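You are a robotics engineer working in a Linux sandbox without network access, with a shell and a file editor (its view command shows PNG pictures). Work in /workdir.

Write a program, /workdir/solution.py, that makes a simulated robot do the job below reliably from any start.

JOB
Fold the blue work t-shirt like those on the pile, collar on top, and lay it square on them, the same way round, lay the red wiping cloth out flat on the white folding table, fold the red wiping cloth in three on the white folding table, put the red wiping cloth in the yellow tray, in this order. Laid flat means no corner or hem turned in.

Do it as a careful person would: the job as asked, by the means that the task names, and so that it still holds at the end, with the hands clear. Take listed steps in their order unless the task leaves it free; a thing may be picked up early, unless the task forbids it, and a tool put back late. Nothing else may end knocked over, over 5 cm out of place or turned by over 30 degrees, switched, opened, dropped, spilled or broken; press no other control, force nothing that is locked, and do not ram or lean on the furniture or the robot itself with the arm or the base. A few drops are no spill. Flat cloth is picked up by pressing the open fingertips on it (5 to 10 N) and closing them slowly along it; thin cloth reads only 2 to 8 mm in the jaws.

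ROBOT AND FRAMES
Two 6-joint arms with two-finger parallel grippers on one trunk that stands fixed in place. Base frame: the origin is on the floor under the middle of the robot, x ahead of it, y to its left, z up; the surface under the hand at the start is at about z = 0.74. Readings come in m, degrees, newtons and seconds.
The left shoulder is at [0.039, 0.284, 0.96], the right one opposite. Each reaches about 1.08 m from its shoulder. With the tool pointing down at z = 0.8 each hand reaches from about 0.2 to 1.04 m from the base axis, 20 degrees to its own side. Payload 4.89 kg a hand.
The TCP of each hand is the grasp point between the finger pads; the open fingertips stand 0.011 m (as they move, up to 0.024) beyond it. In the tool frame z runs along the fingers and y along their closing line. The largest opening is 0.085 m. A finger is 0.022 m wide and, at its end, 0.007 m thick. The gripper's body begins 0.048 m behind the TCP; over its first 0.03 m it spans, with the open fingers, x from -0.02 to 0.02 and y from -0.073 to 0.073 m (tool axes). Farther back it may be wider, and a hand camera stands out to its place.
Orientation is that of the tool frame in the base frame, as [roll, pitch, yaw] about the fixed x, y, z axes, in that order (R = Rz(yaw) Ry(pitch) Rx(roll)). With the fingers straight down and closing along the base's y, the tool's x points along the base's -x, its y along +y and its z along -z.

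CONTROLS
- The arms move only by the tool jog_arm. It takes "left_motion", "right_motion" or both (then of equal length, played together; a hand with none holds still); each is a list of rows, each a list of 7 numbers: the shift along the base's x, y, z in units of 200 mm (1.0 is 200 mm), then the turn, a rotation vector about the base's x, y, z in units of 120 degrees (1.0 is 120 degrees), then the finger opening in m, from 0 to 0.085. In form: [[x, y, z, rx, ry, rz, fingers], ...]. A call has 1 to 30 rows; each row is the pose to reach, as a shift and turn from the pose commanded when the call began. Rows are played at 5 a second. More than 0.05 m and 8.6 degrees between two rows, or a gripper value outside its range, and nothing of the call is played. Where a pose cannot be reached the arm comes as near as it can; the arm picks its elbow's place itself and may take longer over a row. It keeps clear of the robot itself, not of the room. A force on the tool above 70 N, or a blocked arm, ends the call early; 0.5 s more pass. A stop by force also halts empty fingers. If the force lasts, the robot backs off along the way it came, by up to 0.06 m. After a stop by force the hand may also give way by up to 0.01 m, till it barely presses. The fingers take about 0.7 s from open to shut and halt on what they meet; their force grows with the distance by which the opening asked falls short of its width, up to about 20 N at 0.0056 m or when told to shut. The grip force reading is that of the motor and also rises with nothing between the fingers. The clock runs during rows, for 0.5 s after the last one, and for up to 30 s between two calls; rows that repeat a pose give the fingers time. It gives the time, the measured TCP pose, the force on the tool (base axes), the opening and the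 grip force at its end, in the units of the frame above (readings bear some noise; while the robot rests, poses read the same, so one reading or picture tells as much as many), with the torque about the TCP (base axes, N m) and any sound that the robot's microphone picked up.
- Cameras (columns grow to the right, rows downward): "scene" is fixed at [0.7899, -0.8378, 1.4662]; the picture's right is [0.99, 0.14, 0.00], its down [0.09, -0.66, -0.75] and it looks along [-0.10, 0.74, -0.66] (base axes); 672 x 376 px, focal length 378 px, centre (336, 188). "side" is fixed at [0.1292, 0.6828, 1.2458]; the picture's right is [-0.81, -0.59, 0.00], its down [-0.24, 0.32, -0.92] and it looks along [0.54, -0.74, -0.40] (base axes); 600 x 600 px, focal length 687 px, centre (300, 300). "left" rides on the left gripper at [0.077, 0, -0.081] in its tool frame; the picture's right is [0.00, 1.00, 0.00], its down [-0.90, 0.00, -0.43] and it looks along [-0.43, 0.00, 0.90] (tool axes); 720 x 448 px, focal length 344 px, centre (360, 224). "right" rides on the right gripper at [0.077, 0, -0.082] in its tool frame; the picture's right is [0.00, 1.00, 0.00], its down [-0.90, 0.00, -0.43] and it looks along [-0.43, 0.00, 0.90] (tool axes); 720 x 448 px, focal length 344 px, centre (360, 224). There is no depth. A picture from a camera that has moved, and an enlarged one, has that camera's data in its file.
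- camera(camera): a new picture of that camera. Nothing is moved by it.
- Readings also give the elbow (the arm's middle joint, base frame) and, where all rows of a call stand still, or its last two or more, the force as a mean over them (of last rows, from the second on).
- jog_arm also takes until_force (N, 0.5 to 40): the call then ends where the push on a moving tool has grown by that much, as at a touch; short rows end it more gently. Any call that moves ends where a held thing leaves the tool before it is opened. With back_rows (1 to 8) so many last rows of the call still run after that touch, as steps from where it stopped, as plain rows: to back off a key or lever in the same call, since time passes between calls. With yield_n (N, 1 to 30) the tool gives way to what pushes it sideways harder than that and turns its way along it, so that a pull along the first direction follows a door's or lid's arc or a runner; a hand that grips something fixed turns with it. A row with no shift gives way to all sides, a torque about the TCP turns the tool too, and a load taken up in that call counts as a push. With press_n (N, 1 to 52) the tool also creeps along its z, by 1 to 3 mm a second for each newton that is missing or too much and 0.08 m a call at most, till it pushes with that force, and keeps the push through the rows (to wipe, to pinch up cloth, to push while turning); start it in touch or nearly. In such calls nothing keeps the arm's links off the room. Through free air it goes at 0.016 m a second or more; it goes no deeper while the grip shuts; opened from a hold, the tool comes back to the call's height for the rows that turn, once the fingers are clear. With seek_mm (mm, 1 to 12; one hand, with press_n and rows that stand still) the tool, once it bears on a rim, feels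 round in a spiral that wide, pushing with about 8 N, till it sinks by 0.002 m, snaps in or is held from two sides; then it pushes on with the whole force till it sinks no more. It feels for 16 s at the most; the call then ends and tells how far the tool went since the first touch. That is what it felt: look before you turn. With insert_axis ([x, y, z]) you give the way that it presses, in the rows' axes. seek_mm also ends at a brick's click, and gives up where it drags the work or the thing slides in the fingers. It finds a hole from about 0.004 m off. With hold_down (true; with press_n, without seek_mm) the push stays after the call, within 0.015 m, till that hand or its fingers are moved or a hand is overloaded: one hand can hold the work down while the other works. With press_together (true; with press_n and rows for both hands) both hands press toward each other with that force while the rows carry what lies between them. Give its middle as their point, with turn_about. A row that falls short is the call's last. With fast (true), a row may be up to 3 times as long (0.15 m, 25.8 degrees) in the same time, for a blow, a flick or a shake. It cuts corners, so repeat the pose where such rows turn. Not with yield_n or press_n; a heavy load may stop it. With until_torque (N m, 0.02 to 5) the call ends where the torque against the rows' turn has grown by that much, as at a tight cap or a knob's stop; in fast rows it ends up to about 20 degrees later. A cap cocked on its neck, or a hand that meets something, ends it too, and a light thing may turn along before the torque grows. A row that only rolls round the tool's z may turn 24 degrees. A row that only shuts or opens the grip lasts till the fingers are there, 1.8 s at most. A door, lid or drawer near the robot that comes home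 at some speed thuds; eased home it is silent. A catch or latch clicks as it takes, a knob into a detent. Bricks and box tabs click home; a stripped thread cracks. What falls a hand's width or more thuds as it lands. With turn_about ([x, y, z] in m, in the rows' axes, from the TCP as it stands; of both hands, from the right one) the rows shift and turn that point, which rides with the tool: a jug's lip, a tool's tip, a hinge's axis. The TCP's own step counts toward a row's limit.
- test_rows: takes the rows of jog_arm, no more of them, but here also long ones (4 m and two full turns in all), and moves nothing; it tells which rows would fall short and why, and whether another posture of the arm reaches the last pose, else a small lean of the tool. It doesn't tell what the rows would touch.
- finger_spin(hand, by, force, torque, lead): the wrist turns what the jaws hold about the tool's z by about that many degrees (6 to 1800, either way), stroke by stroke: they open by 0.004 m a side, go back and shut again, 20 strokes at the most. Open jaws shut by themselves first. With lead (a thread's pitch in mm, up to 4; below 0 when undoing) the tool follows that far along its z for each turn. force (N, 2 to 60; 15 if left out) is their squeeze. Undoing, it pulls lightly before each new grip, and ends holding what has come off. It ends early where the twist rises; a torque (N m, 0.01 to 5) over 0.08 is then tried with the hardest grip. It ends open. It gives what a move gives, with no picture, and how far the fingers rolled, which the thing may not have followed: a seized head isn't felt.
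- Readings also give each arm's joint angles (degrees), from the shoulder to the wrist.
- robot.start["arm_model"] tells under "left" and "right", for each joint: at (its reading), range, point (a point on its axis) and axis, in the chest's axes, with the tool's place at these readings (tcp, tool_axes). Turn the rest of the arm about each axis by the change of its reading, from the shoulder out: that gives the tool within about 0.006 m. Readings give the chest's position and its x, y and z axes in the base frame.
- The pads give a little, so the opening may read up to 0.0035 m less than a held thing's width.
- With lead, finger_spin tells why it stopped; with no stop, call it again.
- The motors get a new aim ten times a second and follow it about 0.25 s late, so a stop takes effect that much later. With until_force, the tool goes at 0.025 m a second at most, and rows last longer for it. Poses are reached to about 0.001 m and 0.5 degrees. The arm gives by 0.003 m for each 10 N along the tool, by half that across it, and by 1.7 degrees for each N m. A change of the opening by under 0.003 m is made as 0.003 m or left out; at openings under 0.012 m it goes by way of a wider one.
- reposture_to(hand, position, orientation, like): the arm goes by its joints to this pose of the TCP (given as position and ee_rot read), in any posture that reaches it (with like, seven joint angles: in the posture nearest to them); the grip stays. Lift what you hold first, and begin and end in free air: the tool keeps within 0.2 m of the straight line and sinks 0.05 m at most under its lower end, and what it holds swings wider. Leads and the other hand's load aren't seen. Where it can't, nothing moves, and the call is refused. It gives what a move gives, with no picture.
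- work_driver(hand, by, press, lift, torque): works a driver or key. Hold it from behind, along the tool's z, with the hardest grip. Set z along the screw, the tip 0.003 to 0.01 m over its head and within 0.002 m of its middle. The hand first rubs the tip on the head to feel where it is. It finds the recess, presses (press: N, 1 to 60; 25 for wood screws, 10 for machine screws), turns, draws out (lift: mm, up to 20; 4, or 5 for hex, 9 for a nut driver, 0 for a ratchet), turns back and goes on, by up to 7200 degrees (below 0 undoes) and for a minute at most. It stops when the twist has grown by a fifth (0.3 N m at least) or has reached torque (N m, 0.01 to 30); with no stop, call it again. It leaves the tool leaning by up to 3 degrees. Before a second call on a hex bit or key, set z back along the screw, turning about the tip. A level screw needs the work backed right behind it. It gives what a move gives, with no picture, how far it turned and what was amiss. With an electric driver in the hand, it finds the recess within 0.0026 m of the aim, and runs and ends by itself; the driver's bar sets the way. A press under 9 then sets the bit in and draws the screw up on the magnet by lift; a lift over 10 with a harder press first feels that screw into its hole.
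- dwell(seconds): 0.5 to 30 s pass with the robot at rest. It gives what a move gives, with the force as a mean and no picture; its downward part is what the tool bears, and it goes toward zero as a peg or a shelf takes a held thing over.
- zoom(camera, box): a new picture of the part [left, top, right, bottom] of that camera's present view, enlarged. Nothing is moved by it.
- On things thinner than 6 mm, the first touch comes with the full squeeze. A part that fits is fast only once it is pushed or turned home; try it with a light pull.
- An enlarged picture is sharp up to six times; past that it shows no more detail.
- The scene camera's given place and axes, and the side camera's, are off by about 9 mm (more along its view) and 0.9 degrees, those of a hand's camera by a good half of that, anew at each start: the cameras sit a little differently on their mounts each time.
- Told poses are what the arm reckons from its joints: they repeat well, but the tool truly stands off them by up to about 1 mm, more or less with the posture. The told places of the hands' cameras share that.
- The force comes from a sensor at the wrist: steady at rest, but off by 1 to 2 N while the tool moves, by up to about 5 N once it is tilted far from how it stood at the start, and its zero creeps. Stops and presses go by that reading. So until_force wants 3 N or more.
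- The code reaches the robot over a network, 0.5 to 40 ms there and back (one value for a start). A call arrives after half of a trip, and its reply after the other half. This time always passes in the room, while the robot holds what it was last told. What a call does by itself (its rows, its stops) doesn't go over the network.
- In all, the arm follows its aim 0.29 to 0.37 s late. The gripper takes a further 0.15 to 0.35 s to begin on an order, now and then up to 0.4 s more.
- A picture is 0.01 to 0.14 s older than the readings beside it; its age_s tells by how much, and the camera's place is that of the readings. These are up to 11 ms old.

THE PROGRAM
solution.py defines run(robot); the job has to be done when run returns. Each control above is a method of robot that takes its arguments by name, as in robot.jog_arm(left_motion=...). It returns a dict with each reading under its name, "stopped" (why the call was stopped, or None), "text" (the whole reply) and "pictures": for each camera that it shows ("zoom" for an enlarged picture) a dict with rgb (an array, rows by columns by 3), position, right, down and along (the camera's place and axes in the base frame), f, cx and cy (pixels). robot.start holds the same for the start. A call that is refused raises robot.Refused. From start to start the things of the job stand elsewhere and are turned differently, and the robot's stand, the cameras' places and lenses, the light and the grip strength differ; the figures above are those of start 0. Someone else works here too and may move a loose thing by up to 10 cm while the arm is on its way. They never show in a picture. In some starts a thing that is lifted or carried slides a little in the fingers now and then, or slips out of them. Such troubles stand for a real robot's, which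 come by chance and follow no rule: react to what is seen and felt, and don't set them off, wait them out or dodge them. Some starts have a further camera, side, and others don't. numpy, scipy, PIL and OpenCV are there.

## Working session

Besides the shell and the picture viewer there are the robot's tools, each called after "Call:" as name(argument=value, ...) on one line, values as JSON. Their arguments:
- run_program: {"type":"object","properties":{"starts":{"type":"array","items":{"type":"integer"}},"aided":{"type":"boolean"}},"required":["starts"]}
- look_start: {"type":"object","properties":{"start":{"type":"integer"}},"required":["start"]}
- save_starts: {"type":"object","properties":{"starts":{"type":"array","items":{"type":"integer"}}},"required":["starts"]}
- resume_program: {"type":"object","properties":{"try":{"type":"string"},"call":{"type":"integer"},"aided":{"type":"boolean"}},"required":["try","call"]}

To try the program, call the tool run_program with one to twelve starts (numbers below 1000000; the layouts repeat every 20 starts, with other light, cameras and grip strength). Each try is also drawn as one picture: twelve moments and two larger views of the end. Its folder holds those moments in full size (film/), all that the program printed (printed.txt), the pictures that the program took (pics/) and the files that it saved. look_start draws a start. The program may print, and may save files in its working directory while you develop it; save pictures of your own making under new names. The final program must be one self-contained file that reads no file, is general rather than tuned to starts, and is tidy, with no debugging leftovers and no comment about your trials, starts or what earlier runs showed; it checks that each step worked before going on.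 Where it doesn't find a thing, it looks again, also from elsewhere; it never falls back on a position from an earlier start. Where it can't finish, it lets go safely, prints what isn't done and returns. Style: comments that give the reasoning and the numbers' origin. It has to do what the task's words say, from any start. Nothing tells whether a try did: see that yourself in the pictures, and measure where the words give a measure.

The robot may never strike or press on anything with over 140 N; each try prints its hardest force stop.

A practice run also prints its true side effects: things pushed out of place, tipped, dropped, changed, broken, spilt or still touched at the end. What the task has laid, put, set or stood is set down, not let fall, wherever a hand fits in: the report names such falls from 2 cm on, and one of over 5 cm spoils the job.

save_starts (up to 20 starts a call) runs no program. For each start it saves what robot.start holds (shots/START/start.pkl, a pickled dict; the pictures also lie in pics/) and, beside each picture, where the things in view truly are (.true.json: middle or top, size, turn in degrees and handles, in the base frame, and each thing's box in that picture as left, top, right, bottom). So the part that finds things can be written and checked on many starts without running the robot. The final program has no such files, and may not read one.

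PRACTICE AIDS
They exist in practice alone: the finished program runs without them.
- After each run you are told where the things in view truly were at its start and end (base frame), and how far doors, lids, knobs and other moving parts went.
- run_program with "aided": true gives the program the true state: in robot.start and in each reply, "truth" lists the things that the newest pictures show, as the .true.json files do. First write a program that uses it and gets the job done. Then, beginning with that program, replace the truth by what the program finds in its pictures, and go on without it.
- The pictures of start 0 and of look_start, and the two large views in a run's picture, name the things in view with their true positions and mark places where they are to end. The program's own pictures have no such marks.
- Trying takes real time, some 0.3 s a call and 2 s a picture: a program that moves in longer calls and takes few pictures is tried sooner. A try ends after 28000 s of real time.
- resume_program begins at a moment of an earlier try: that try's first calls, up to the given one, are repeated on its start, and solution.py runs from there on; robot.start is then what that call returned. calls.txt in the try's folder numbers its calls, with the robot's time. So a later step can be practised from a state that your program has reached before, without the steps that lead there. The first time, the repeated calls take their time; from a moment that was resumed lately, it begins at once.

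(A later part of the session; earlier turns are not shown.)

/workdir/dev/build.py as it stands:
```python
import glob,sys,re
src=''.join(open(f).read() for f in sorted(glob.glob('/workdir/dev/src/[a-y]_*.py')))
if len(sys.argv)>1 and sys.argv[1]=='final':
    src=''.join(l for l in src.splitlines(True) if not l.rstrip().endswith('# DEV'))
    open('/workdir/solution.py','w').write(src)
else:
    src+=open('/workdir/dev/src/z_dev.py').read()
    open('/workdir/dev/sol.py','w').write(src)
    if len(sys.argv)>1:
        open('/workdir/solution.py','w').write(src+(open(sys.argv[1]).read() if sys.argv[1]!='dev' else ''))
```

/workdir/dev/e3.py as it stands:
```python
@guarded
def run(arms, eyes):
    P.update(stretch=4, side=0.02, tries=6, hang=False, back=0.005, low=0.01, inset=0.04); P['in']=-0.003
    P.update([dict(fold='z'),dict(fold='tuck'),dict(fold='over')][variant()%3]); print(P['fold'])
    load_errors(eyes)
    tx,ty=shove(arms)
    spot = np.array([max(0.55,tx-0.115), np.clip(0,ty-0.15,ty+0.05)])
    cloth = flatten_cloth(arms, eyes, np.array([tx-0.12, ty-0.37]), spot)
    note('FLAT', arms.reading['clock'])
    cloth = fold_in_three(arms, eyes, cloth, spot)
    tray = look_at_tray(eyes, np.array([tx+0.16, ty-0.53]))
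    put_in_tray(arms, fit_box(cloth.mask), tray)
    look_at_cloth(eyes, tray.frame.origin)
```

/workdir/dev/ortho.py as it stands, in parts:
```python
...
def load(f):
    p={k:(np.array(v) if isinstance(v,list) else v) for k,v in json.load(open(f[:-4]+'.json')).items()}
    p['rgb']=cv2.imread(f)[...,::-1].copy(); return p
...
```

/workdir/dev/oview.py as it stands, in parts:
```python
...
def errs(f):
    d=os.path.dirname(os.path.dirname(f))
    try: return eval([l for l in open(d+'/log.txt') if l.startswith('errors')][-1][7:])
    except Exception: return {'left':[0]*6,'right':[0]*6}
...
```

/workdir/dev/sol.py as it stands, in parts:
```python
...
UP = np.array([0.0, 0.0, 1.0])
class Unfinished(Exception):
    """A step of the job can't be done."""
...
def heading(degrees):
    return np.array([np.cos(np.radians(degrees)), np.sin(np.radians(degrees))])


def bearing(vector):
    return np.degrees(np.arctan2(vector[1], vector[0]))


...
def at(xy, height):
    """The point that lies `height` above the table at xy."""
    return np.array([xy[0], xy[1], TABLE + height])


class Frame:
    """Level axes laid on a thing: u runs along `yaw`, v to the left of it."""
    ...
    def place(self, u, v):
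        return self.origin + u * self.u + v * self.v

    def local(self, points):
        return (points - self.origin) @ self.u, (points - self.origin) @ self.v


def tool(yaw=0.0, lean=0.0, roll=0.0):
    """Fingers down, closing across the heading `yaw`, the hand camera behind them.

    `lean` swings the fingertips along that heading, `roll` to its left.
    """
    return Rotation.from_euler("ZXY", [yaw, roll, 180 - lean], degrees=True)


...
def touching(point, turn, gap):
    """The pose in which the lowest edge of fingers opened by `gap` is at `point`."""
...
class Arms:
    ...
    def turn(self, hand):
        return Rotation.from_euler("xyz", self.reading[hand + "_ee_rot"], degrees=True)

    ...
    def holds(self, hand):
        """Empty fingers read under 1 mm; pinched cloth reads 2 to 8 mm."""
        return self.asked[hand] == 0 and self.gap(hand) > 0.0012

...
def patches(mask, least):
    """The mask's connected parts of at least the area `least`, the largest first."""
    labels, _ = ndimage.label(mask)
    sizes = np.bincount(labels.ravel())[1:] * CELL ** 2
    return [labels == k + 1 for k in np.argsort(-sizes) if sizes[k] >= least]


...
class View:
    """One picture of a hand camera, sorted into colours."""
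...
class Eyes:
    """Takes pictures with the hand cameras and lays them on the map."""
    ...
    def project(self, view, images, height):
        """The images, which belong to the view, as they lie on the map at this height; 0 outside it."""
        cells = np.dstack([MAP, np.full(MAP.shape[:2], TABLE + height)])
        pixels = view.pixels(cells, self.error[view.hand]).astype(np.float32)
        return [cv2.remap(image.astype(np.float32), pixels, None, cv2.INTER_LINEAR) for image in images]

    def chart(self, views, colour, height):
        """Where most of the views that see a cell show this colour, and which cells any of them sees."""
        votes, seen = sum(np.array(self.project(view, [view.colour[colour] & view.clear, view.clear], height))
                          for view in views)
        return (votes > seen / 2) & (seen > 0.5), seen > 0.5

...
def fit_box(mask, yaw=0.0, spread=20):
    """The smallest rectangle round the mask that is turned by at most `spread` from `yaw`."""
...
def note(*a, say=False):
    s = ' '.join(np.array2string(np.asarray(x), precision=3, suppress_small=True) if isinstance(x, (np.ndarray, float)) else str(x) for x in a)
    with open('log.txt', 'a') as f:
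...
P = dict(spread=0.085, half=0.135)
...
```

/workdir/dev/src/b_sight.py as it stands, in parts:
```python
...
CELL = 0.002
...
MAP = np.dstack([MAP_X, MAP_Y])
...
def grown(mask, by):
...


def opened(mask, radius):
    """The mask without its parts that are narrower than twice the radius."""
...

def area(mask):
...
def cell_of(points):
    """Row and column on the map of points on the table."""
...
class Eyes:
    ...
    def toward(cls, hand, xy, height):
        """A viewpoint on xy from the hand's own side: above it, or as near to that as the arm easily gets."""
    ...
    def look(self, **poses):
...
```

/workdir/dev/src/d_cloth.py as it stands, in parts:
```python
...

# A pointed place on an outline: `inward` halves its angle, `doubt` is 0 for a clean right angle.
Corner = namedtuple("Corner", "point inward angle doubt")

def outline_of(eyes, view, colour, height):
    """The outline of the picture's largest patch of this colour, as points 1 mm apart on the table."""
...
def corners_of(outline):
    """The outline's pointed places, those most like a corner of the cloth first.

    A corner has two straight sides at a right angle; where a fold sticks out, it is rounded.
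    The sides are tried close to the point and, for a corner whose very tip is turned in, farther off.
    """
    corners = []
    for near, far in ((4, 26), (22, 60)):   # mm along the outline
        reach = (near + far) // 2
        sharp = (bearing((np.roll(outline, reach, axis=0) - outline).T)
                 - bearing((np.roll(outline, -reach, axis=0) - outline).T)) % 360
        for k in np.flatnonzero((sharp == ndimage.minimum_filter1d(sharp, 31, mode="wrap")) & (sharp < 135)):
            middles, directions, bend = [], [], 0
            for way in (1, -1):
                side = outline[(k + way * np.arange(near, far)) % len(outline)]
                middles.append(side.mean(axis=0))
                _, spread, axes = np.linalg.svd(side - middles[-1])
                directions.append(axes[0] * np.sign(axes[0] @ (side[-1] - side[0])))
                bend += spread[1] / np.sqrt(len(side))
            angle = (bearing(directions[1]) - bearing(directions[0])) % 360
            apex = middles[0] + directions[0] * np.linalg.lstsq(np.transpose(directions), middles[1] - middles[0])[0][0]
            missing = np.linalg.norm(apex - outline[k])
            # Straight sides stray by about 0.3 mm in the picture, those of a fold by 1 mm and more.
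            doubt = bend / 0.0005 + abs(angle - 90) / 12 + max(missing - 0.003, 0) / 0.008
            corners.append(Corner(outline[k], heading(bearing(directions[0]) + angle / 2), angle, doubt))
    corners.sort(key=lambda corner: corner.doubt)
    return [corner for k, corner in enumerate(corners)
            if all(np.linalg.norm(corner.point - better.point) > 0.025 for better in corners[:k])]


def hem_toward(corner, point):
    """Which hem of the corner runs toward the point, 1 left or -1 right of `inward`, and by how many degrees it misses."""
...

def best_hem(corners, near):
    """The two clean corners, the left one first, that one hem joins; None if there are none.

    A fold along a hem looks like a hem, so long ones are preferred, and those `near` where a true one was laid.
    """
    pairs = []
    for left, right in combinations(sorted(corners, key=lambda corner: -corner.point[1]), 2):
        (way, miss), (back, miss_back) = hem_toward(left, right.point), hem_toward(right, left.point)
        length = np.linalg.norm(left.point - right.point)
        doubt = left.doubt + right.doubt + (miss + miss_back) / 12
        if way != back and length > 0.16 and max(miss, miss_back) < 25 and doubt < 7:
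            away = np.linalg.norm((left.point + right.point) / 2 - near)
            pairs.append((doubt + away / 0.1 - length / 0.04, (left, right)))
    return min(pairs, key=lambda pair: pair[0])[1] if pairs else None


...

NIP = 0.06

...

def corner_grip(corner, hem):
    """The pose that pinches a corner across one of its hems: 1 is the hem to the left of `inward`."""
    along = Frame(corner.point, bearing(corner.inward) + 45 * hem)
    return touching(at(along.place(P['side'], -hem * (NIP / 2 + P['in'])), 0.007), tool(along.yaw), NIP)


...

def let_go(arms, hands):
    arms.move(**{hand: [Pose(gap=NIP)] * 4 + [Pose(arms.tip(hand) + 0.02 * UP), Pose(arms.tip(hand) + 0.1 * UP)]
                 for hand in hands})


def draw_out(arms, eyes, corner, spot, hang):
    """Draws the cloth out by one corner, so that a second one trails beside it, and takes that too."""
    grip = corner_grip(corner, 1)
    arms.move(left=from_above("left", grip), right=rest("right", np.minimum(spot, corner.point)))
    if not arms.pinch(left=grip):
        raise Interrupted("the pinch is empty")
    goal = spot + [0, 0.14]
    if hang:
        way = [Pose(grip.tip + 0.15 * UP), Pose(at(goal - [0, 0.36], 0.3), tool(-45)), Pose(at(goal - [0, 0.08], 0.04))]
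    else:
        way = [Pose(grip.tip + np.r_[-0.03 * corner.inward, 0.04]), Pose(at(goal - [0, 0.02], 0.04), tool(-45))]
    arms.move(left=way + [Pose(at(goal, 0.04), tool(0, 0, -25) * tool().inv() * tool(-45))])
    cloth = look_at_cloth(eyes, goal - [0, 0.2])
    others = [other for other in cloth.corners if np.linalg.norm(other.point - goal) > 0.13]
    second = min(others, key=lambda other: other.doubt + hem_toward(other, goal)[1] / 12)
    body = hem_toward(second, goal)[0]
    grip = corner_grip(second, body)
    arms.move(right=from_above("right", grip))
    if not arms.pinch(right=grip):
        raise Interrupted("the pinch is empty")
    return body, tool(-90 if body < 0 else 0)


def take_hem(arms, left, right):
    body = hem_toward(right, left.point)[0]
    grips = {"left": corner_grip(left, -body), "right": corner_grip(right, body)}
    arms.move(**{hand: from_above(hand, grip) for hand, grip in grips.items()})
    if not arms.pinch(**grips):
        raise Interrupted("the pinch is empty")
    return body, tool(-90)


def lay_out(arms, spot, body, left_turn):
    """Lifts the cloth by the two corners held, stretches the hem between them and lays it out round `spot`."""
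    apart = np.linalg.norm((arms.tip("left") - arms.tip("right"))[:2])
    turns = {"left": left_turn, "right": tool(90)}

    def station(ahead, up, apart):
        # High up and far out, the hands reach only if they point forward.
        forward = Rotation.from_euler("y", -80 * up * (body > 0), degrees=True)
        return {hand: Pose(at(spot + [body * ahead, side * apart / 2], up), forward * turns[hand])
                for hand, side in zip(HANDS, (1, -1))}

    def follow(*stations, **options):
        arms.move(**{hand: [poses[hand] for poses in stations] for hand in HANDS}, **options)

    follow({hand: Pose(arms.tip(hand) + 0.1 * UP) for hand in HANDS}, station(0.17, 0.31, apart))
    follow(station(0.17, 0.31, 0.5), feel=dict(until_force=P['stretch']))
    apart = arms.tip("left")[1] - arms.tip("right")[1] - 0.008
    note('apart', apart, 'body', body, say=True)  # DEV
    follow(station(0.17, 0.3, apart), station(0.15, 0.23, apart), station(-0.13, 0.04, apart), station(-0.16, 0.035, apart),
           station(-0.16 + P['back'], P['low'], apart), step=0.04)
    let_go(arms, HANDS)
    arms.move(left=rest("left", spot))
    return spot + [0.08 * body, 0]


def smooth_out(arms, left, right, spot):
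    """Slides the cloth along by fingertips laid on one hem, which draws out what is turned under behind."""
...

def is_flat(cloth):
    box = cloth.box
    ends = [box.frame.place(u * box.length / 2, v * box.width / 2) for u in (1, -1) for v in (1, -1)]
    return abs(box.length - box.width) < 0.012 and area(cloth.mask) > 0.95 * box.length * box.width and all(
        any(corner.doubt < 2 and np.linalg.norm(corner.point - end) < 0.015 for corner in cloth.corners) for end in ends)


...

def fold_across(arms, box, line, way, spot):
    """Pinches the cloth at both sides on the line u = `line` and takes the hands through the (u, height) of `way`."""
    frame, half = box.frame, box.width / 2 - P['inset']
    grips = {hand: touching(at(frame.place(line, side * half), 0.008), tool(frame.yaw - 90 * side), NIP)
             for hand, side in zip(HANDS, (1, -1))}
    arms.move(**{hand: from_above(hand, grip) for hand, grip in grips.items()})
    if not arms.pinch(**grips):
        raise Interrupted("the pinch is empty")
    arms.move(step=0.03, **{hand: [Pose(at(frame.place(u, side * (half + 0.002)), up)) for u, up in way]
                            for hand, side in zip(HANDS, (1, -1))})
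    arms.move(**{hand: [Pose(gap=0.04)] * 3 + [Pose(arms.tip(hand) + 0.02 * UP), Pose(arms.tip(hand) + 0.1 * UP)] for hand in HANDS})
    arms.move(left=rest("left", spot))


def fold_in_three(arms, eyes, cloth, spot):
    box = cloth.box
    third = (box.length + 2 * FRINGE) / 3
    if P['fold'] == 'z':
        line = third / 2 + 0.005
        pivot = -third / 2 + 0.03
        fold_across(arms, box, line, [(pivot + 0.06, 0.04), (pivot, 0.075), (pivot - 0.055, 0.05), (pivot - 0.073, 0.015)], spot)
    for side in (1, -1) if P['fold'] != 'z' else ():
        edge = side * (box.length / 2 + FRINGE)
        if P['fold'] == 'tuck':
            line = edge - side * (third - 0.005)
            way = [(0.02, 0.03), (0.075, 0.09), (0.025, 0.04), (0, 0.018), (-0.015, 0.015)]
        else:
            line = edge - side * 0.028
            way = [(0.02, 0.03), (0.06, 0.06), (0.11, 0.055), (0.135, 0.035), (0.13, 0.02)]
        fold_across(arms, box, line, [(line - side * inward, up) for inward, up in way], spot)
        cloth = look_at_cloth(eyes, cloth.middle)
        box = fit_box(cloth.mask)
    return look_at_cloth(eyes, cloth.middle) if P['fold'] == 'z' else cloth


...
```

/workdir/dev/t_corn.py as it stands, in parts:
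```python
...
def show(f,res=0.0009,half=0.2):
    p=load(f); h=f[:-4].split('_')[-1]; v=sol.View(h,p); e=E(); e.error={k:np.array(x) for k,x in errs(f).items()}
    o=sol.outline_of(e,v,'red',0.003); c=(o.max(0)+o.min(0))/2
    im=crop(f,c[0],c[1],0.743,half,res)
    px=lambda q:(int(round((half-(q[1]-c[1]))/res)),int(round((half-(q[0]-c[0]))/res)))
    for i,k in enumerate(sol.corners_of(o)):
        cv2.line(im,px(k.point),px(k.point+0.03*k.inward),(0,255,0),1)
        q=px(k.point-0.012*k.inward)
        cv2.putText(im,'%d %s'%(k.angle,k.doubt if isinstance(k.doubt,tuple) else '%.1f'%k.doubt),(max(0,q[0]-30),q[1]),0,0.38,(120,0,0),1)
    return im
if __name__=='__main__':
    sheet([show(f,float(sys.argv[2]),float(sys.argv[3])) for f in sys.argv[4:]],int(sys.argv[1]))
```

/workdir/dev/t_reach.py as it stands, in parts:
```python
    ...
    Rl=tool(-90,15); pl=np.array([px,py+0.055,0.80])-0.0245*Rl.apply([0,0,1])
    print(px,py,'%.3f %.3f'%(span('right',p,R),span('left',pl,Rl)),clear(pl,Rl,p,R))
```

Call:
run_program(starts=[8,9,14], aided=true)

```text
start 8: the program ran to its end; ended at 169 s after 67 calls; force stops 0; side effects: none; picture: runs/020_start8/film.png
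truly, at the start (base frame, m): blue work t-shirt middle [0.618, 0.06, 0.742], its own corners (two of the hem, then the upper outer ends) [[0.251, 0.309, 0.742], [0.251, -0.189, 0.742], [0.801, -0.302, 0.741], [0.8, 0.422, 0.741]], the middle of its top edge [0.931, 0.06, 0.742], 100% lying open; red wiping cloth middle [0.482, -0.31, 0.757], its own corners [[0.422, -0.255, 0.741], [0.376, -0.346, 0.741], [0.614, -0.357, 0.773], [0.478, -0.2, 0.741]], 33% lying open; white folding table top [0.605, 0.063, 0.74], turned 90.0 degrees; wiper tray top [0.755, -0.445, 0.744], turned -90.0 degrees; yellow tray middle [0.755, -0.445, 0.755], turned -90.0 degrees
truly, at the end (base frame, m): blue work t-shirt middle [0.805, 0.473, 0.781], its own corners (two of the hem, then the upper outer ends) [[0.728, 0.512, 0.741], [0.784, 0.472, 0.744], [0.898, 0.449, 0.741], [0.825, 0.59, 0.741]], the middle of its top edge [0.853, 0.485, 0.747], 14% lying open; red wiping cloth middle [0.625, 0.003, 0.743], its own corners [[0.498, -0.142, 0.741], [0.75, -0.133, 0.741], [0.759, 0.141, 0.741], [0.499, 0.146, 0.741]], 93% lying open; white folding table top [0.605, 0.063, 0.74], turned 90.0 degrees; wiper tray top [0.755, -0.445, 0.744], turned -90.0 degrees; folded blue t-shirt middle [0.445, 0.474, 0.769], turned -86.0 degrees; folded blue t-shirt middle [0.45, 0.481, 0.75], turned -89.0 degrees; yellow tray middle [0.755, -0.445, 0.755], turned -90.0 degrees
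tuck
cloth [ 0.489 -0.313] area 0.0245 box 36.75 0.19 0.202 fill 0.634 corners 91/0.6 86/2.6 124/3.3 119/4.2 99/4.3
cloth [0.545 0.053] area 0.0393 box 30.75 0.271 0.187 fill 0.776 corners 88/0.7 89/0.8 87/1.1 64/3.0
apart 0.242 body 1.
cloth [0.46 0.  ] area 0.0462 box -11. 0.194 0.293 fill 0.811 corners 90/0.5 88/0.5 87/0.7 56/4.7 139/8.6
apart 0.25 body -1.
cloth [0.621 0.004] area 0.0701 box -1.75 0.258 0.295 fill 0.92 corners 91/0.7 100/1.2 82/1.6 105/2.7 127/4.8
smooth
cloth [0.543 0.004] area 0.0767 box 1.25 0.267 0.295 fill 0.972 corners 91/0.6 93/0.7 87/0.9 85/1.5
apart 0.252 body 1.
cloth [0.484 0.   ] area 0.0710 box 1.25 0.253 0.298 fill 0.941 corners 90/1.0 87/1.5 107/2.2 102/3.1
smooth
cloth [0.556 0.005] area 0.0768 box -3.5 0.267 0.296 fill 0.971 corners 94/1.0 87/1.3 91/1.4 96/1.5
apart 0.248 body -1.
run:977 | flatten_cloth:838 Unfinished("the wiping cloth doesn't lie flat")

start 9: the program ran to its end; ended at 182 s after 71 calls; force stops 0; side effects: none; picture: runs/020_start9/film.png
truly, at the start (base frame, m): blue work t-shirt middle [0.568, 0.11, 0.742], its own corners (two of the hem, then the upper outer ends) [[0.201, 0.359, 0.742], [0.201, -0.139, 0.742], [0.75, -0.252, 0.741], [0.75, 0.472, 0.741]], the middle of its top edge [0.882, 0.11, 0.742], 100% lying open; red wiping cloth middle [0.433, -0.26, 0.756], its own corners [[0.372, -0.206, 0.741], [0.326, -0.296, 0.741], [0.564, -0.299, 0.741], [0.429, -0.152, 0.741]], 34% lying open; white folding table top [0.555, 0.112, 0.74], turned 90.0 degrees; wiper tray top [0.762, -0.474, 0.744], turned 5.0 degrees; yellow tray middle [0.762, -0.474, 0.755], turned 5.0 degrees; green lead middle [0.421, -0.66, 0.743]
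truly, at the end (base frame, m): blue work t-shirt middle [0.757, 0.516, 0.784], its own corners (two of the hem, then the upper outer ends) [[0.716, 0.485, 0.744], [0.781, 0.602, 0.742], [0.804, 0.498, 0.741], [0.765, 0.65, 0.741]], the middle of its top edge [0.843, 0.53, 0.752], 12% lying open; red wiping cloth middle [0.622, -0.004, 0.744], its own corners [[0.496, -0.153, 0.743], [0.75, -0.138, 0.741], [0.743, 0.134, 0.741], [0.496, 0.142, 0.741]], 89% lying open; white folding table top [0.555, 0.112, 0.74], turned 90.0 degrees; wiper tray top [0.762, -0.474, 0.744], turned 5.0 degrees; folded blue t-shirt middle [0.394, 0.531, 0.769], turned -89.0 degrees; folded blue t-shirt middle [0.399, 0.538, 0.75], turned -91.0 degrees; yellow tray middle [0.762, -0.474, 0.755], turned 5.0 degrees
z
cloth [ 0.44  -0.261] area 0.0248 box 38.25 0.194 0.19 fill 0.671 corners 86/1.1 98/1.2 91/2.1 121/2.9 99/4.4
cloth [0.561 0.016] area 0.0336 box 22. 0.171 0.256 fill 0.77 corners 88/0.7 107/3.8 57/4.4 62/4.5 115/6.2
apart 0.297 body 1.
cloth [0.432 0.001] area 0.0306 box -3.5 0.153 0.341 fill 0.587 corners 90/1.2 101/1.4 107/2.2 81/4.0 70/4.4
apart 0.24 body -1.
cloth [ 0.634 -0.006] area 0.0617 box 2.75 0.227 0.293 fill 0.926 corners 89/0.7 94/1.0 92/1.1 67/3.0
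smooth
cloth [ 0.547 -0.003] area 0.0663 box -6. 0.249 0.296 fill 0.902 corners 88/0.7 88/0.8 94/1.0 81/2.1
apart 0.251 body 1.
cloth [0.475 0.015] area 0.0675 box 5.25 0.247 0.296 fill 0.922 corners 94/0.7 89/0.8 103/2.0 107/2.3
smooth
cloth [0.555 0.021] area 0.0762 box 8.25 0.266 0.295 fill 0.973 corners 90/0.6 94/0.8 89/1.1 98/1.1
apart 0.245 body -1.
run:977 | flatten_cloth:838 Unfinished("the wiping cloth doesn't lie flat")

start 14: the program ran to its end; ended at 183 s after 62 calls; force stops 0; side effects: none; picture: runs/020_start14/film.png
truly, at the start (base frame, m): blue work t-shirt middle [0.718, 0.16, 0.742], its own corners (two of the hem, then the upper outer ends) [[0.351, 0.409, 0.742], [0.351, -0.089, 0.742], [0.901, -0.202, 0.741], [0.9, 0.522, 0.741]], the middle of its top edge [1.031, 0.16, 0.742], 100% lying open; red wiping cloth middle [0.583, -0.209, 0.756], its own corners [[0.522, -0.156, 0.741], [0.476, -0.246, 0.741], [0.714, -0.249, 0.741], [0.579, -0.102, 0.741]], 34% lying open; white folding table top [0.705, 0.163, 0.74], turned 90.0 degrees; wiper tray top [0.883, -0.418, 0.744], turned 87.0 degrees; yellow tray middle [0.883, -0.418, 0.755], turned 87.0 degrees; green lead middle [0.571, -0.61, 0.743]; green plug middle [0.461, -0.578, 0.747], turned 90.0 degrees; folded blue t-shirt middle [0.555, 0.613, 0.769], turned -89.0 degrees
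truly, at the end (base frame, m): blue work t-shirt middle [0.825, 0.568, 0.787], its own corners (two of the hem, then the upper outer ends) [[0.78, 0.513, 0.741], [0.852, 0.637, 0.745], [0.854, 0.571, 0.741], [0.775, 0.688, 0.741]], the middle of its top edge [0.869, 0.563, 0.755], 12% lying open; red wiping cloth middle [0.713, 0.021, 0.748], its own corners [[0.728, -0.128, 0.744], [0.724, -0.027, 0.743], [0.569, 0.129, 0.741], [0.755, 0.154, 0.757]], 51% lying open; white folding table top [0.705, 0.163, 0.74], turned 90.0 degrees; wiper tray top [0.883, -0.418, 0.744], turned 87.0 degrees
over
cloth [ 0.59  -0.212] area 0.0249 box 39. 0.193 0.193 fill 0.67 corners 86/1.2 98/1.6 87/2.9 117/3.3 95/3.9
cloth [0.619 0.028] area 0.0377 box 29.5 0.195 0.252 fill 0.763 corners 89/0.5 91/1.3 77/3.2 112/5.5 43/5.8
apart 0.309 body 1.
cloth [0.468 0.024] area 0.0289 box 0. 0.164 0.328 fill 0.538 corners 97/1.4 86/1.5 114/3.4 70/3.8 107/4.0
cloth [0.597 0.044] area 0.0235 box 11. 0.127 0.269 fill 0.69 corners 90/0.3 84/2.9 89/4.3 111/7.2 140/12.6
apart 0.275 body -1.
cloth [0.688 0.058] area 0.0399 box -1.5 0.24 0.284 fill 0.585 corners 77/1.7 89/1.8 103/2.2 66/4.2
apart 0.254 body -1.
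cloth [0.689 0.044] area 0.0376 box 2.25 0.221 0.283 fill 0.601 corners 88/0.8 80/1.4 95/1.5 84/2.4 124/4.6
apart 0.246 body -1.
cloth [0.7   0.046] area 0.0384 box 7. 0.218 0.281 fill 0.627 corners 91/0.9 96/1.3 79/3.9
run:977 | flatten_cloth:835 | take_hem:769 | move:151 Interrupted('stopped in row 10 (left hand): the arm was blocked (arm near the other arm); the commanded pose is now the measured one')
```

```bash
cd /workdir; python3 dev/t_corn.py 6 0.0014 0.21 $(ls $PWD/runs/020_start8/pics/*right.png | sed -n '3,8p') $(ls $PWD/runs/020_start9/pics/*right.png | sed -n '3,8p') $(ls $PWD/runs/020_start14/pics/*right.png | tail -n +3 | head -n 6); grep -h "TRUTH red" runs/020_start8/log.txt | sed 's/.*own_corners//; s/corners.*top_z/ top/' | cut -c1-200
```

```text
 [[0.422, -0.255, 0.741], [0.376, -0.346, 0.741], [0.614, -0.357, 0.773], [0.478, -0.2, 0.741]]  top 0.793 lies_open 0.33
 [[0.414, 0.094, 0.741], [0.452, -0.065, 0.742], [0.694, 0.078, 0.741], [0.544, 0.154, 0.754]]  top 0.813 lies_open 0.5
 [[0.497, -0.107, 0.741], [0.501, -0.167, 0.741], [0.569, 0.119, 0.741], [0.367, 0.107, 0.742]]  top 0.768 lies_open 0.62
 [[0.499, -0.139, 0.741], [0.75, -0.134, 0.741], [0.76, 0.139, 0.741], [0.498, 0.152, 0.745]]  top 0.769 lies_open 0.92
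 [[0.415, -0.142, 0.741], [0.679, -0.135, 0.741], [0.667, 0.154, 0.741], [0.405, 0.15, 0.744]]  top 0.752 lies_open 1.0
 [[0.352, -0.135, 0.741], [0.605, -0.144, 0.741], [0.6, 0.149, 0.741], [0.348, 0.136, 0.741]]  top 0.764 lies_open 0.93
 [[0.415, -0.128, 0.741], [0.678, -0.145, 0.741], [0.691, 0.148, 0.741], [0.432, 0.155, 0.741]]  top 0.748 lies_open 0.99
```

View /workdir/dev/m.png

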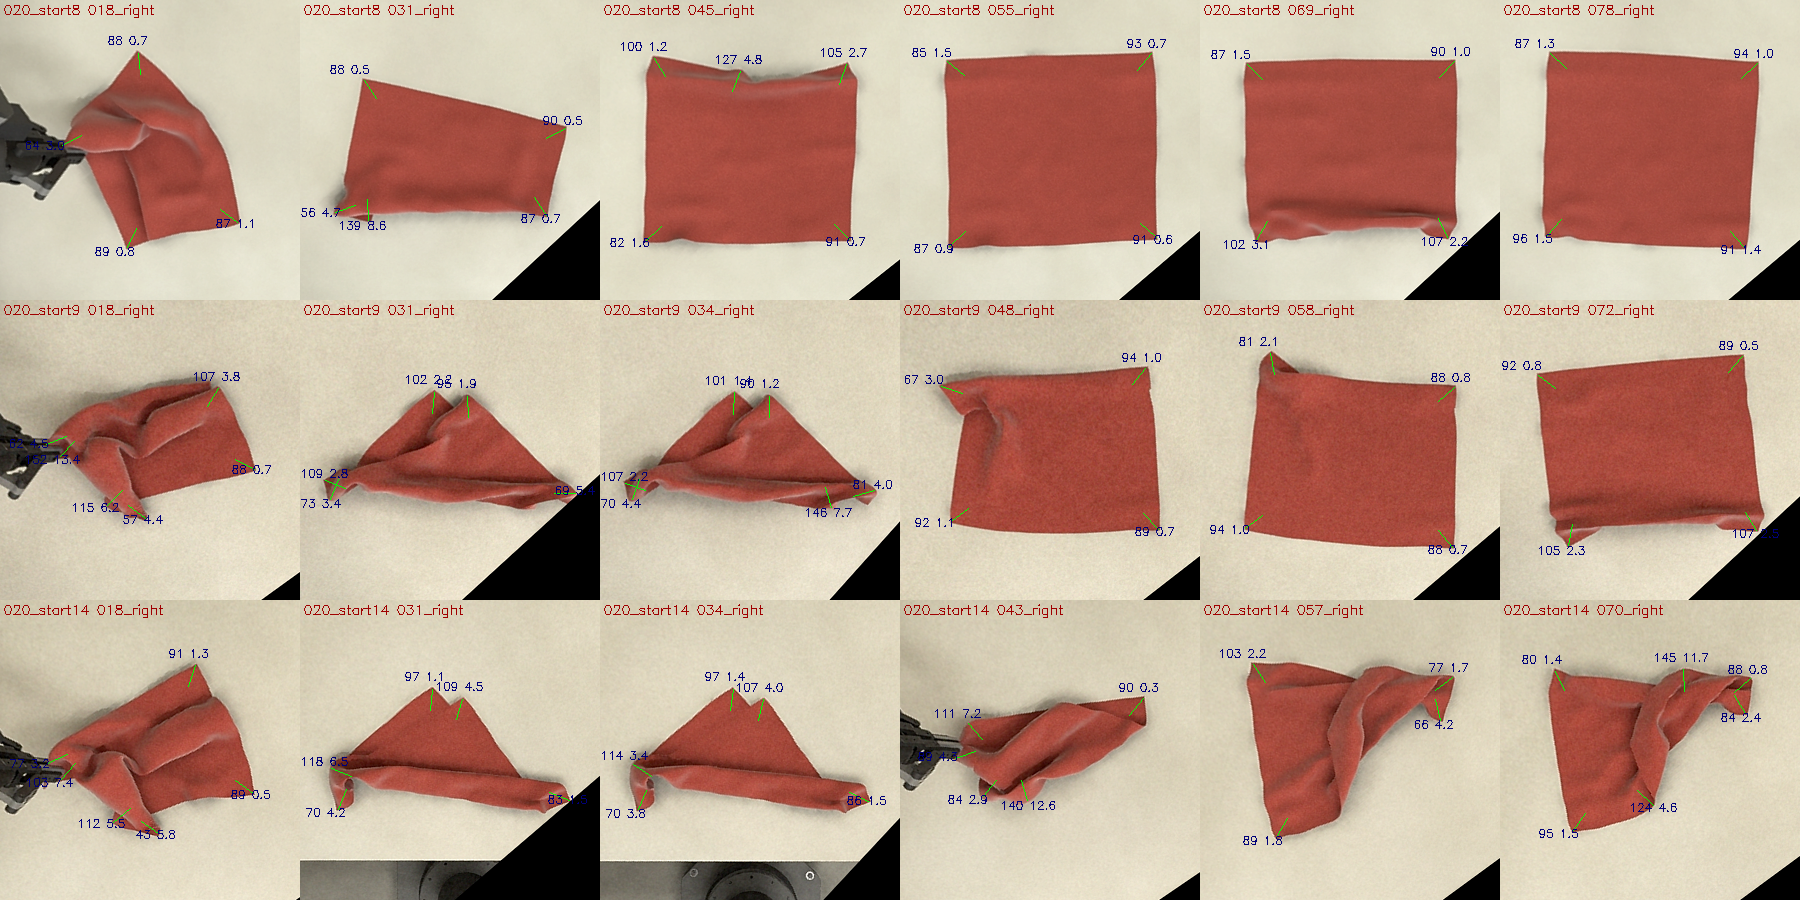

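```bash
cd /workdir; cat > dev/t_edge.py <<'E'
import sys,glob; sys.path.insert(0,'/workdir/dev')
from oview import *
import sol
from scipy import ndimage
def prof(f):
    p=load(f); v=sol.View('right',p); e=sol.Eyes(None); e.error={k:np.array(x) for k,x in errs(f).items()}
    m,_=e.chart([v],'red',0.003); m=sol.patches(m,0.003)[0]; box=sol.fit_box(m,0,45)
    L,=e.project(v,[v.light],0.003)
    d=(ndimage.distance_transform_edt(m)-ndimage.distance_transform_edt(~m))*0.002
    u,w=box.frame.local(sol.MAP); u=u/box.length; w=w/box.width
    out=[]
    for name,sel in (('far',(u>0.25)&(abs(w)<0.42)),('near',(u<-0.25)&(abs(w)<0.42)),('left',(w>0.25)&(abs(u)<0.42)),('right',(w<-0.25)&(abs(u)<0.42))):
        g=lambda a,b:np.mean(L[sel&(d>=a)&(d<=b)])
        out.append('%s out %.2f in %.2f'%(name,g(-0.007,-0.0035)/g(-0.03,-0.02),g(0.004,0.01)/g(0.02,0.04)))
    inner=(d>0.006); s=ndimage.gaussian_filter(L*inner,1.5)/np.maximum(ndimage.gaussian_filter(inner*1.,1.5),1e-6); b=ndimage.gaussian_filter(L*inner,12)/np.maximum(ndimage.gaussian_filter(inner*1.,12),1e-6)
    print(f.split('/')[-3],f[-13:-10],'%.3f %.3f'%(box.length,box.width),' | '.join(out),'rough %.3f'%np.percentile(abs(s/np.maximum(b,1e-6)-1)[inner],99))
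for f in sys.argv[1:]: prof(f)
E
R=$PWD/runs; python3 dev/t_edge.py $R/019_start14/pics/{051,066}_right.png $R/020_start9/pics/058_right.png $R/020_start8/pics/{045,069,055,078}_right.png $(ls $R/020_start9/pics/*right.png | tail -n 1)
```

```text
019_start14 051 0.236 0.300 far out 0.79 in 0.98 | near out 0.95 in 1.00 | left out 0.91 in 1.00 | right out 0.95 in 1.00 rough 0.051
019_start14 066 0.263 0.236 far out 0.81 in 0.99 | near out 0.93 in 0.98 | left out 0.96 in 0.98 | right out 0.82 in 1.08 rough 0.117
020_start9 058 0.249 0.296 far out 0.87 in 0.94 | near out 0.98 in 1.01 | left out 0.93 in 0.99 | right out 0.95 in 0.99 rough 0.075
020_start8 045 0.258 0.295 far out 0.83 in 0.95 | near out 0.88 in 0.98 | left out 0.95 in 1.00 | right out 0.94 in 1.00 rough 0.096
020_start8 069 0.253 0.298 far out 0.96 in 0.99 | near out 0.85 in 1.29 | left out 0.90 in 1.00 | right out 0.94 in 1.03 rough 0.238
020_start8 055 0.267 0.295 far out 0.96 in 0.98 | near out 0.92 in 0.98 | left out 0.95 in 1.00 | right out 0.95 in 0.99 rough 0.053
020_start8 078 0.267 0.296 far out 0.97 in 0.98 | near out 0.93 in 1.03 | left out 0.92 in 1.00 | right out 0.95 in 0.99 rough 0.061
020_start9 083 0.266 0.295 far out 0.97 in 0.98 | near out 0.97 in 1.01 | left out 0.93 in 1.00 | right out 0.95 in 0.99 rough 0.061
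```

```bash
cd /workdir/dev; python3 - <<'E'
s=open('src/d_cloth.py').read()
s=s.replace('''# A pointed place on an outline: `inward` halves its angle, `doubt` is 0 for a clean right angle.
Corner = namedtuple("Corner", "point inward angle doubt")''','''# A pointed place on an outline, `run` along it: `inward` halves its angle, `doubt` is 0 for a clean right angle.
Corner = namedtuple("Corner", "point run inward doubt")
Cloth = namedtuple("Cloth", "mask box girth corners shade")''')
s=s.replace("Corner(outline[k], heading(bearing(directions[0]) + angle / 2), angle, doubt)","Corner(outline[k], k / 1000, heading(bearing(directions[0]) + angle / 2), doubt)")
i=s.index("def best_hem("); j=s.index("NIP = 0.06")
s=s[:i]+'''def best_hem(cloth, near):
    """The two corners, the left one first, that a hem most likely joins; None if there are none.

    A fold along a hem looks like a hem, so long ones are preferred, and those `near` where a true one was laid.
    """
    pairs = []
    for left, right in combinations(sorted(cloth.corners, key=lambda corner: -corner.point[1]), 2):
        (way, miss), (back, miss_back) = hem_toward(left, right.point), hem_toward(right, left.point)
        length, run = np.linalg.norm(left.point - right.point), abs(left.run - right.run)
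        detour = min(run, cloth.girth - run) / length - 1
        doubt = left.doubt + right.doubt + (miss + miss_back) / 15 + detour / 0.15
        if way != back and length > 0.18 and doubt < 10:
            away = np.linalg.norm((left.point + right.point) / 2 - near)
            pairs.append((doubt + away / 0.06 - length / 0.04, (left, right), doubt))
    note('pairs', *['%.1f/%.1f' % (p[2], p[0]) for p in pairs])  # DEV
    return min(pairs, key=lambda pair: pair[0])[1] if pairs else None


def darkest_side(light, mask, box):
    """How bright the table is right beside the box's most shaded side, against 2.5 cm farther out."""
    out = ndimage.distance_transform_edt(~mask) * CELL
    u, v = box.frame.local(MAP)
    u, v = u / box.length, v / box.width
    sides = [(along > 0.25) & (abs(across) < 0.42) for along, across in ((u, v), (-u, v), (v, u), (-v, u))]
    return min(light[side & (abs(out - 0.005) < 0.0019)].mean() / (light[side & (abs(out - 0.025) < 0.005)].mean() + 1e-6)
               for side in sides)


def look_at_cloth(eyes, near):
    """The wiping cloth, seen whole from above."""
    for _ in range(4):
        view, = eyes.look(right=eyes.toward("right", near, 0.54))
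        mask, seen = eyes.chart([view], "red", 0.003)
        mask = patches(mask, 0.003)[0]
        box = fit_box(mask, 0, 45)
        if eyes.arms.holds("left") or seen[grown(mask, 0.006)].all():
            outline = outline_of(eyes, view, "red", 0.003)
            tray = grown(opened(eyes.chart([view], "yellow", 0.02)[0], 0.01), 0.035)
            corners = [corner for corner in corners_of(outline) if not tray[cell_of(corner.point)]]
            shade = darkest_side(eyes.project(view, [view.light], 0.003)[0], mask, box)
            note('cloth', box.frame.origin, 'area %.4f' % area(mask), 'box', box.frame.yaw, box.length, box.width, 'fill', area(mask) / box.length / box.width, 'shade', shade, 'corners', *['%.1f' % c.doubt for c in corners[:5]], say=True)  # DEV
            return Cloth(mask, box, len(outline) / 1000, corners, shade)
        near = box.frame.origin
    raise Unfinished("the wiping cloth can't be seen")


'''+s[j:]
i=s.index("def corner_grip("); j=s.index("def let_go")
s=s[:i]+'''def corner_grip(corner, hem, lean=15):
    """The pose that pinches a corner across one of its hems: 1 is the hem to the left of `inward`."""
    along = Frame(corner.point, bearing(corner.inward) + 45 * hem)
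    return touching(at(along.place(P['side'], -hem * (NIP / 2 + P['in'])), 0.007), tool(along.yaw, lean), NIP)


def from_above(hand, grip):
    """The way down to a grip."""
    return [grip._replace(tip=grip.tip - 0.15 * grip.turn.apply(UP)), grip._replace(tip=grip.tip + 0.03 * UP)]


'''+s[j:]
s=s.replace("    grip = corner_grip(corner, 1)\n","    grip = corner_grip(corner, 1, 0)\n")
s=s.replace('''    second = min(others, key=lambda other: other.doubt + hem_toward(other, goal)[1] / 12)
''','''    # The cloth trails as a fan. The two next corners lie on its sides, the opposite one inside it.
    fan = [bearing(goal - other.point) for other in others]
    second = others[np.argmin([other.doubt + min(ray - min(fan), max(fan) - ray) / 3 for other, ray in zip(others, fan)])]
''')
s=s.replace("    return body, tool(-90)\n","    return body, tool(-90, 15)\n").replace('"right": tool(90)}','"right": tool(90, 15)}')
i=s.index("def is_flat"); j=s.index("def fold_across")
s=s[:i]+'''def is_square(cloth):
    """Whether the cloth fills its rectangle, with a clean corner in each of the four."""
    box = cloth.box
    ends = [box.frame.place(u * box.length / 2, v * box.width / 2) for u in (1, -1) for v in (1, -1)]
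    return area(cloth.mask) > 0.955 * box.length * box.width and all(
        any(corner.doubt < 2.2 and np.linalg.norm(corner.point - end) < 0.015 for corner in cloth.corners) for end in ends)


def flatten_cloth(arms, eyes, near, spot):
    free, smoothed, before = near, True, 0
    for attempt in range(P.get('tries', 4)):
        cloth = look_at_cloth(eyes, near)
        if is_square(cloth) and cloth.shade > 0.87:
            return cloth
        pair = best_hem(cloth, free)
        near = spot
        if pair and not smoothed and area(cloth.mask) > 0.88 * cloth.box.length * cloth.box.width:
            note('smooth', say=True)  # DEV
            smooth_out(arms, *pair, spot)
            smoothed = True
        else:
            hold = take_hem(arms, *pair) if pair else draw_out(arms, eyes, cloth.corners[0], spot, attempt > 0 or P['hang'])
            free, smoothed = lay_out(arms, spot, *hold), False
            near = spot - [0.04 * hold[0], 0]
    raise Unfinished("the wiping cloth doesn't lie flat")


'''+s[j:]
s=s.replace("cloth.middle","cloth.box.frame.origin")
open('src/d_cloth.py','w').write(s)
s=open('t_corn.py').read()
s=s.replace("'%d %s'%(k.angle,k.doubt if isinstance(k.doubt,tuple) else '%.1f'%k.doubt),(max(0,q[0]-30),q[1])","'%.1f'%k.doubt,(max(0,q[0]-10),q[1]+4)")
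s=s.replace("    return im\n","""    cs=sol.corners_of(o); sol.note=lambda *a,**k:print(f[-30:],*a)
    pr=sol.best_hem(sol.Cloth(None,None,len(o)/1000,cs,1),c)
    if pr: cv2.line(im,px(pr[0].point),px(pr[1].point),(255,255,0),1)
    return im
""")
open('t_corn.py','w').write(s)
E
rm -rf var/*; python3 build.py e3.py; R=/workdir/runs; python3 t_corn.py 6 0.0014 0.21 $R/020_start9/pics/{009,034,048}_right.png $R/020_start8/pics/{009,031}_right.png $R/020_start14/pics/{009,034,057,070}_right.png $R/018_start3/pics/{101,113}_right.png $R/015_start3/pics/086_right.png
```

```text
/020_start9/pics/009_right.png pairs 6.0/2.1
/020_start9/pics/034_right.png pairs 4.9/1.6 5.7/1.1 7.3/2.6 6.1/2.8
/020_start9/pics/048_right.png pairs 6.8/4.5 5.4/-0.1 9.9/1.4 2.4/-3.1 2.1/-1.2
/020_start8/pics/009_right.png pairs 8.4/4.2
/020_start8/pics/031_right.png pairs 6.2/3.8 7.9/2.0 1.3/-4.8
020_start14/pics/009_right.png pairs 6.5/2.6
020_start14/pics/034_right.png pairs 9.7/5.9 9.1/2.3 6.5/1.6 8.8/5.2
020_start14/pics/057_right.png pairs 5.8/1.7 4.8/-0.3 9.5/1.5
020_start14/pics/070_right.png pairs 5.0/1.4 3.8/-1.3 9.8/3.0 8.7/0.8
/018_start3/pics/101_right.png pairs 8.6/4.8 7.9/1.2 7.0/4.0 5.9/0.4
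/018_start3/pics/113_right.png pairs 6.3/0.7 8.2/4.3
/015_start3/pics/086_right.png pairs 5.0/1.5 4.2/-0.3 3.4/-0.9
```

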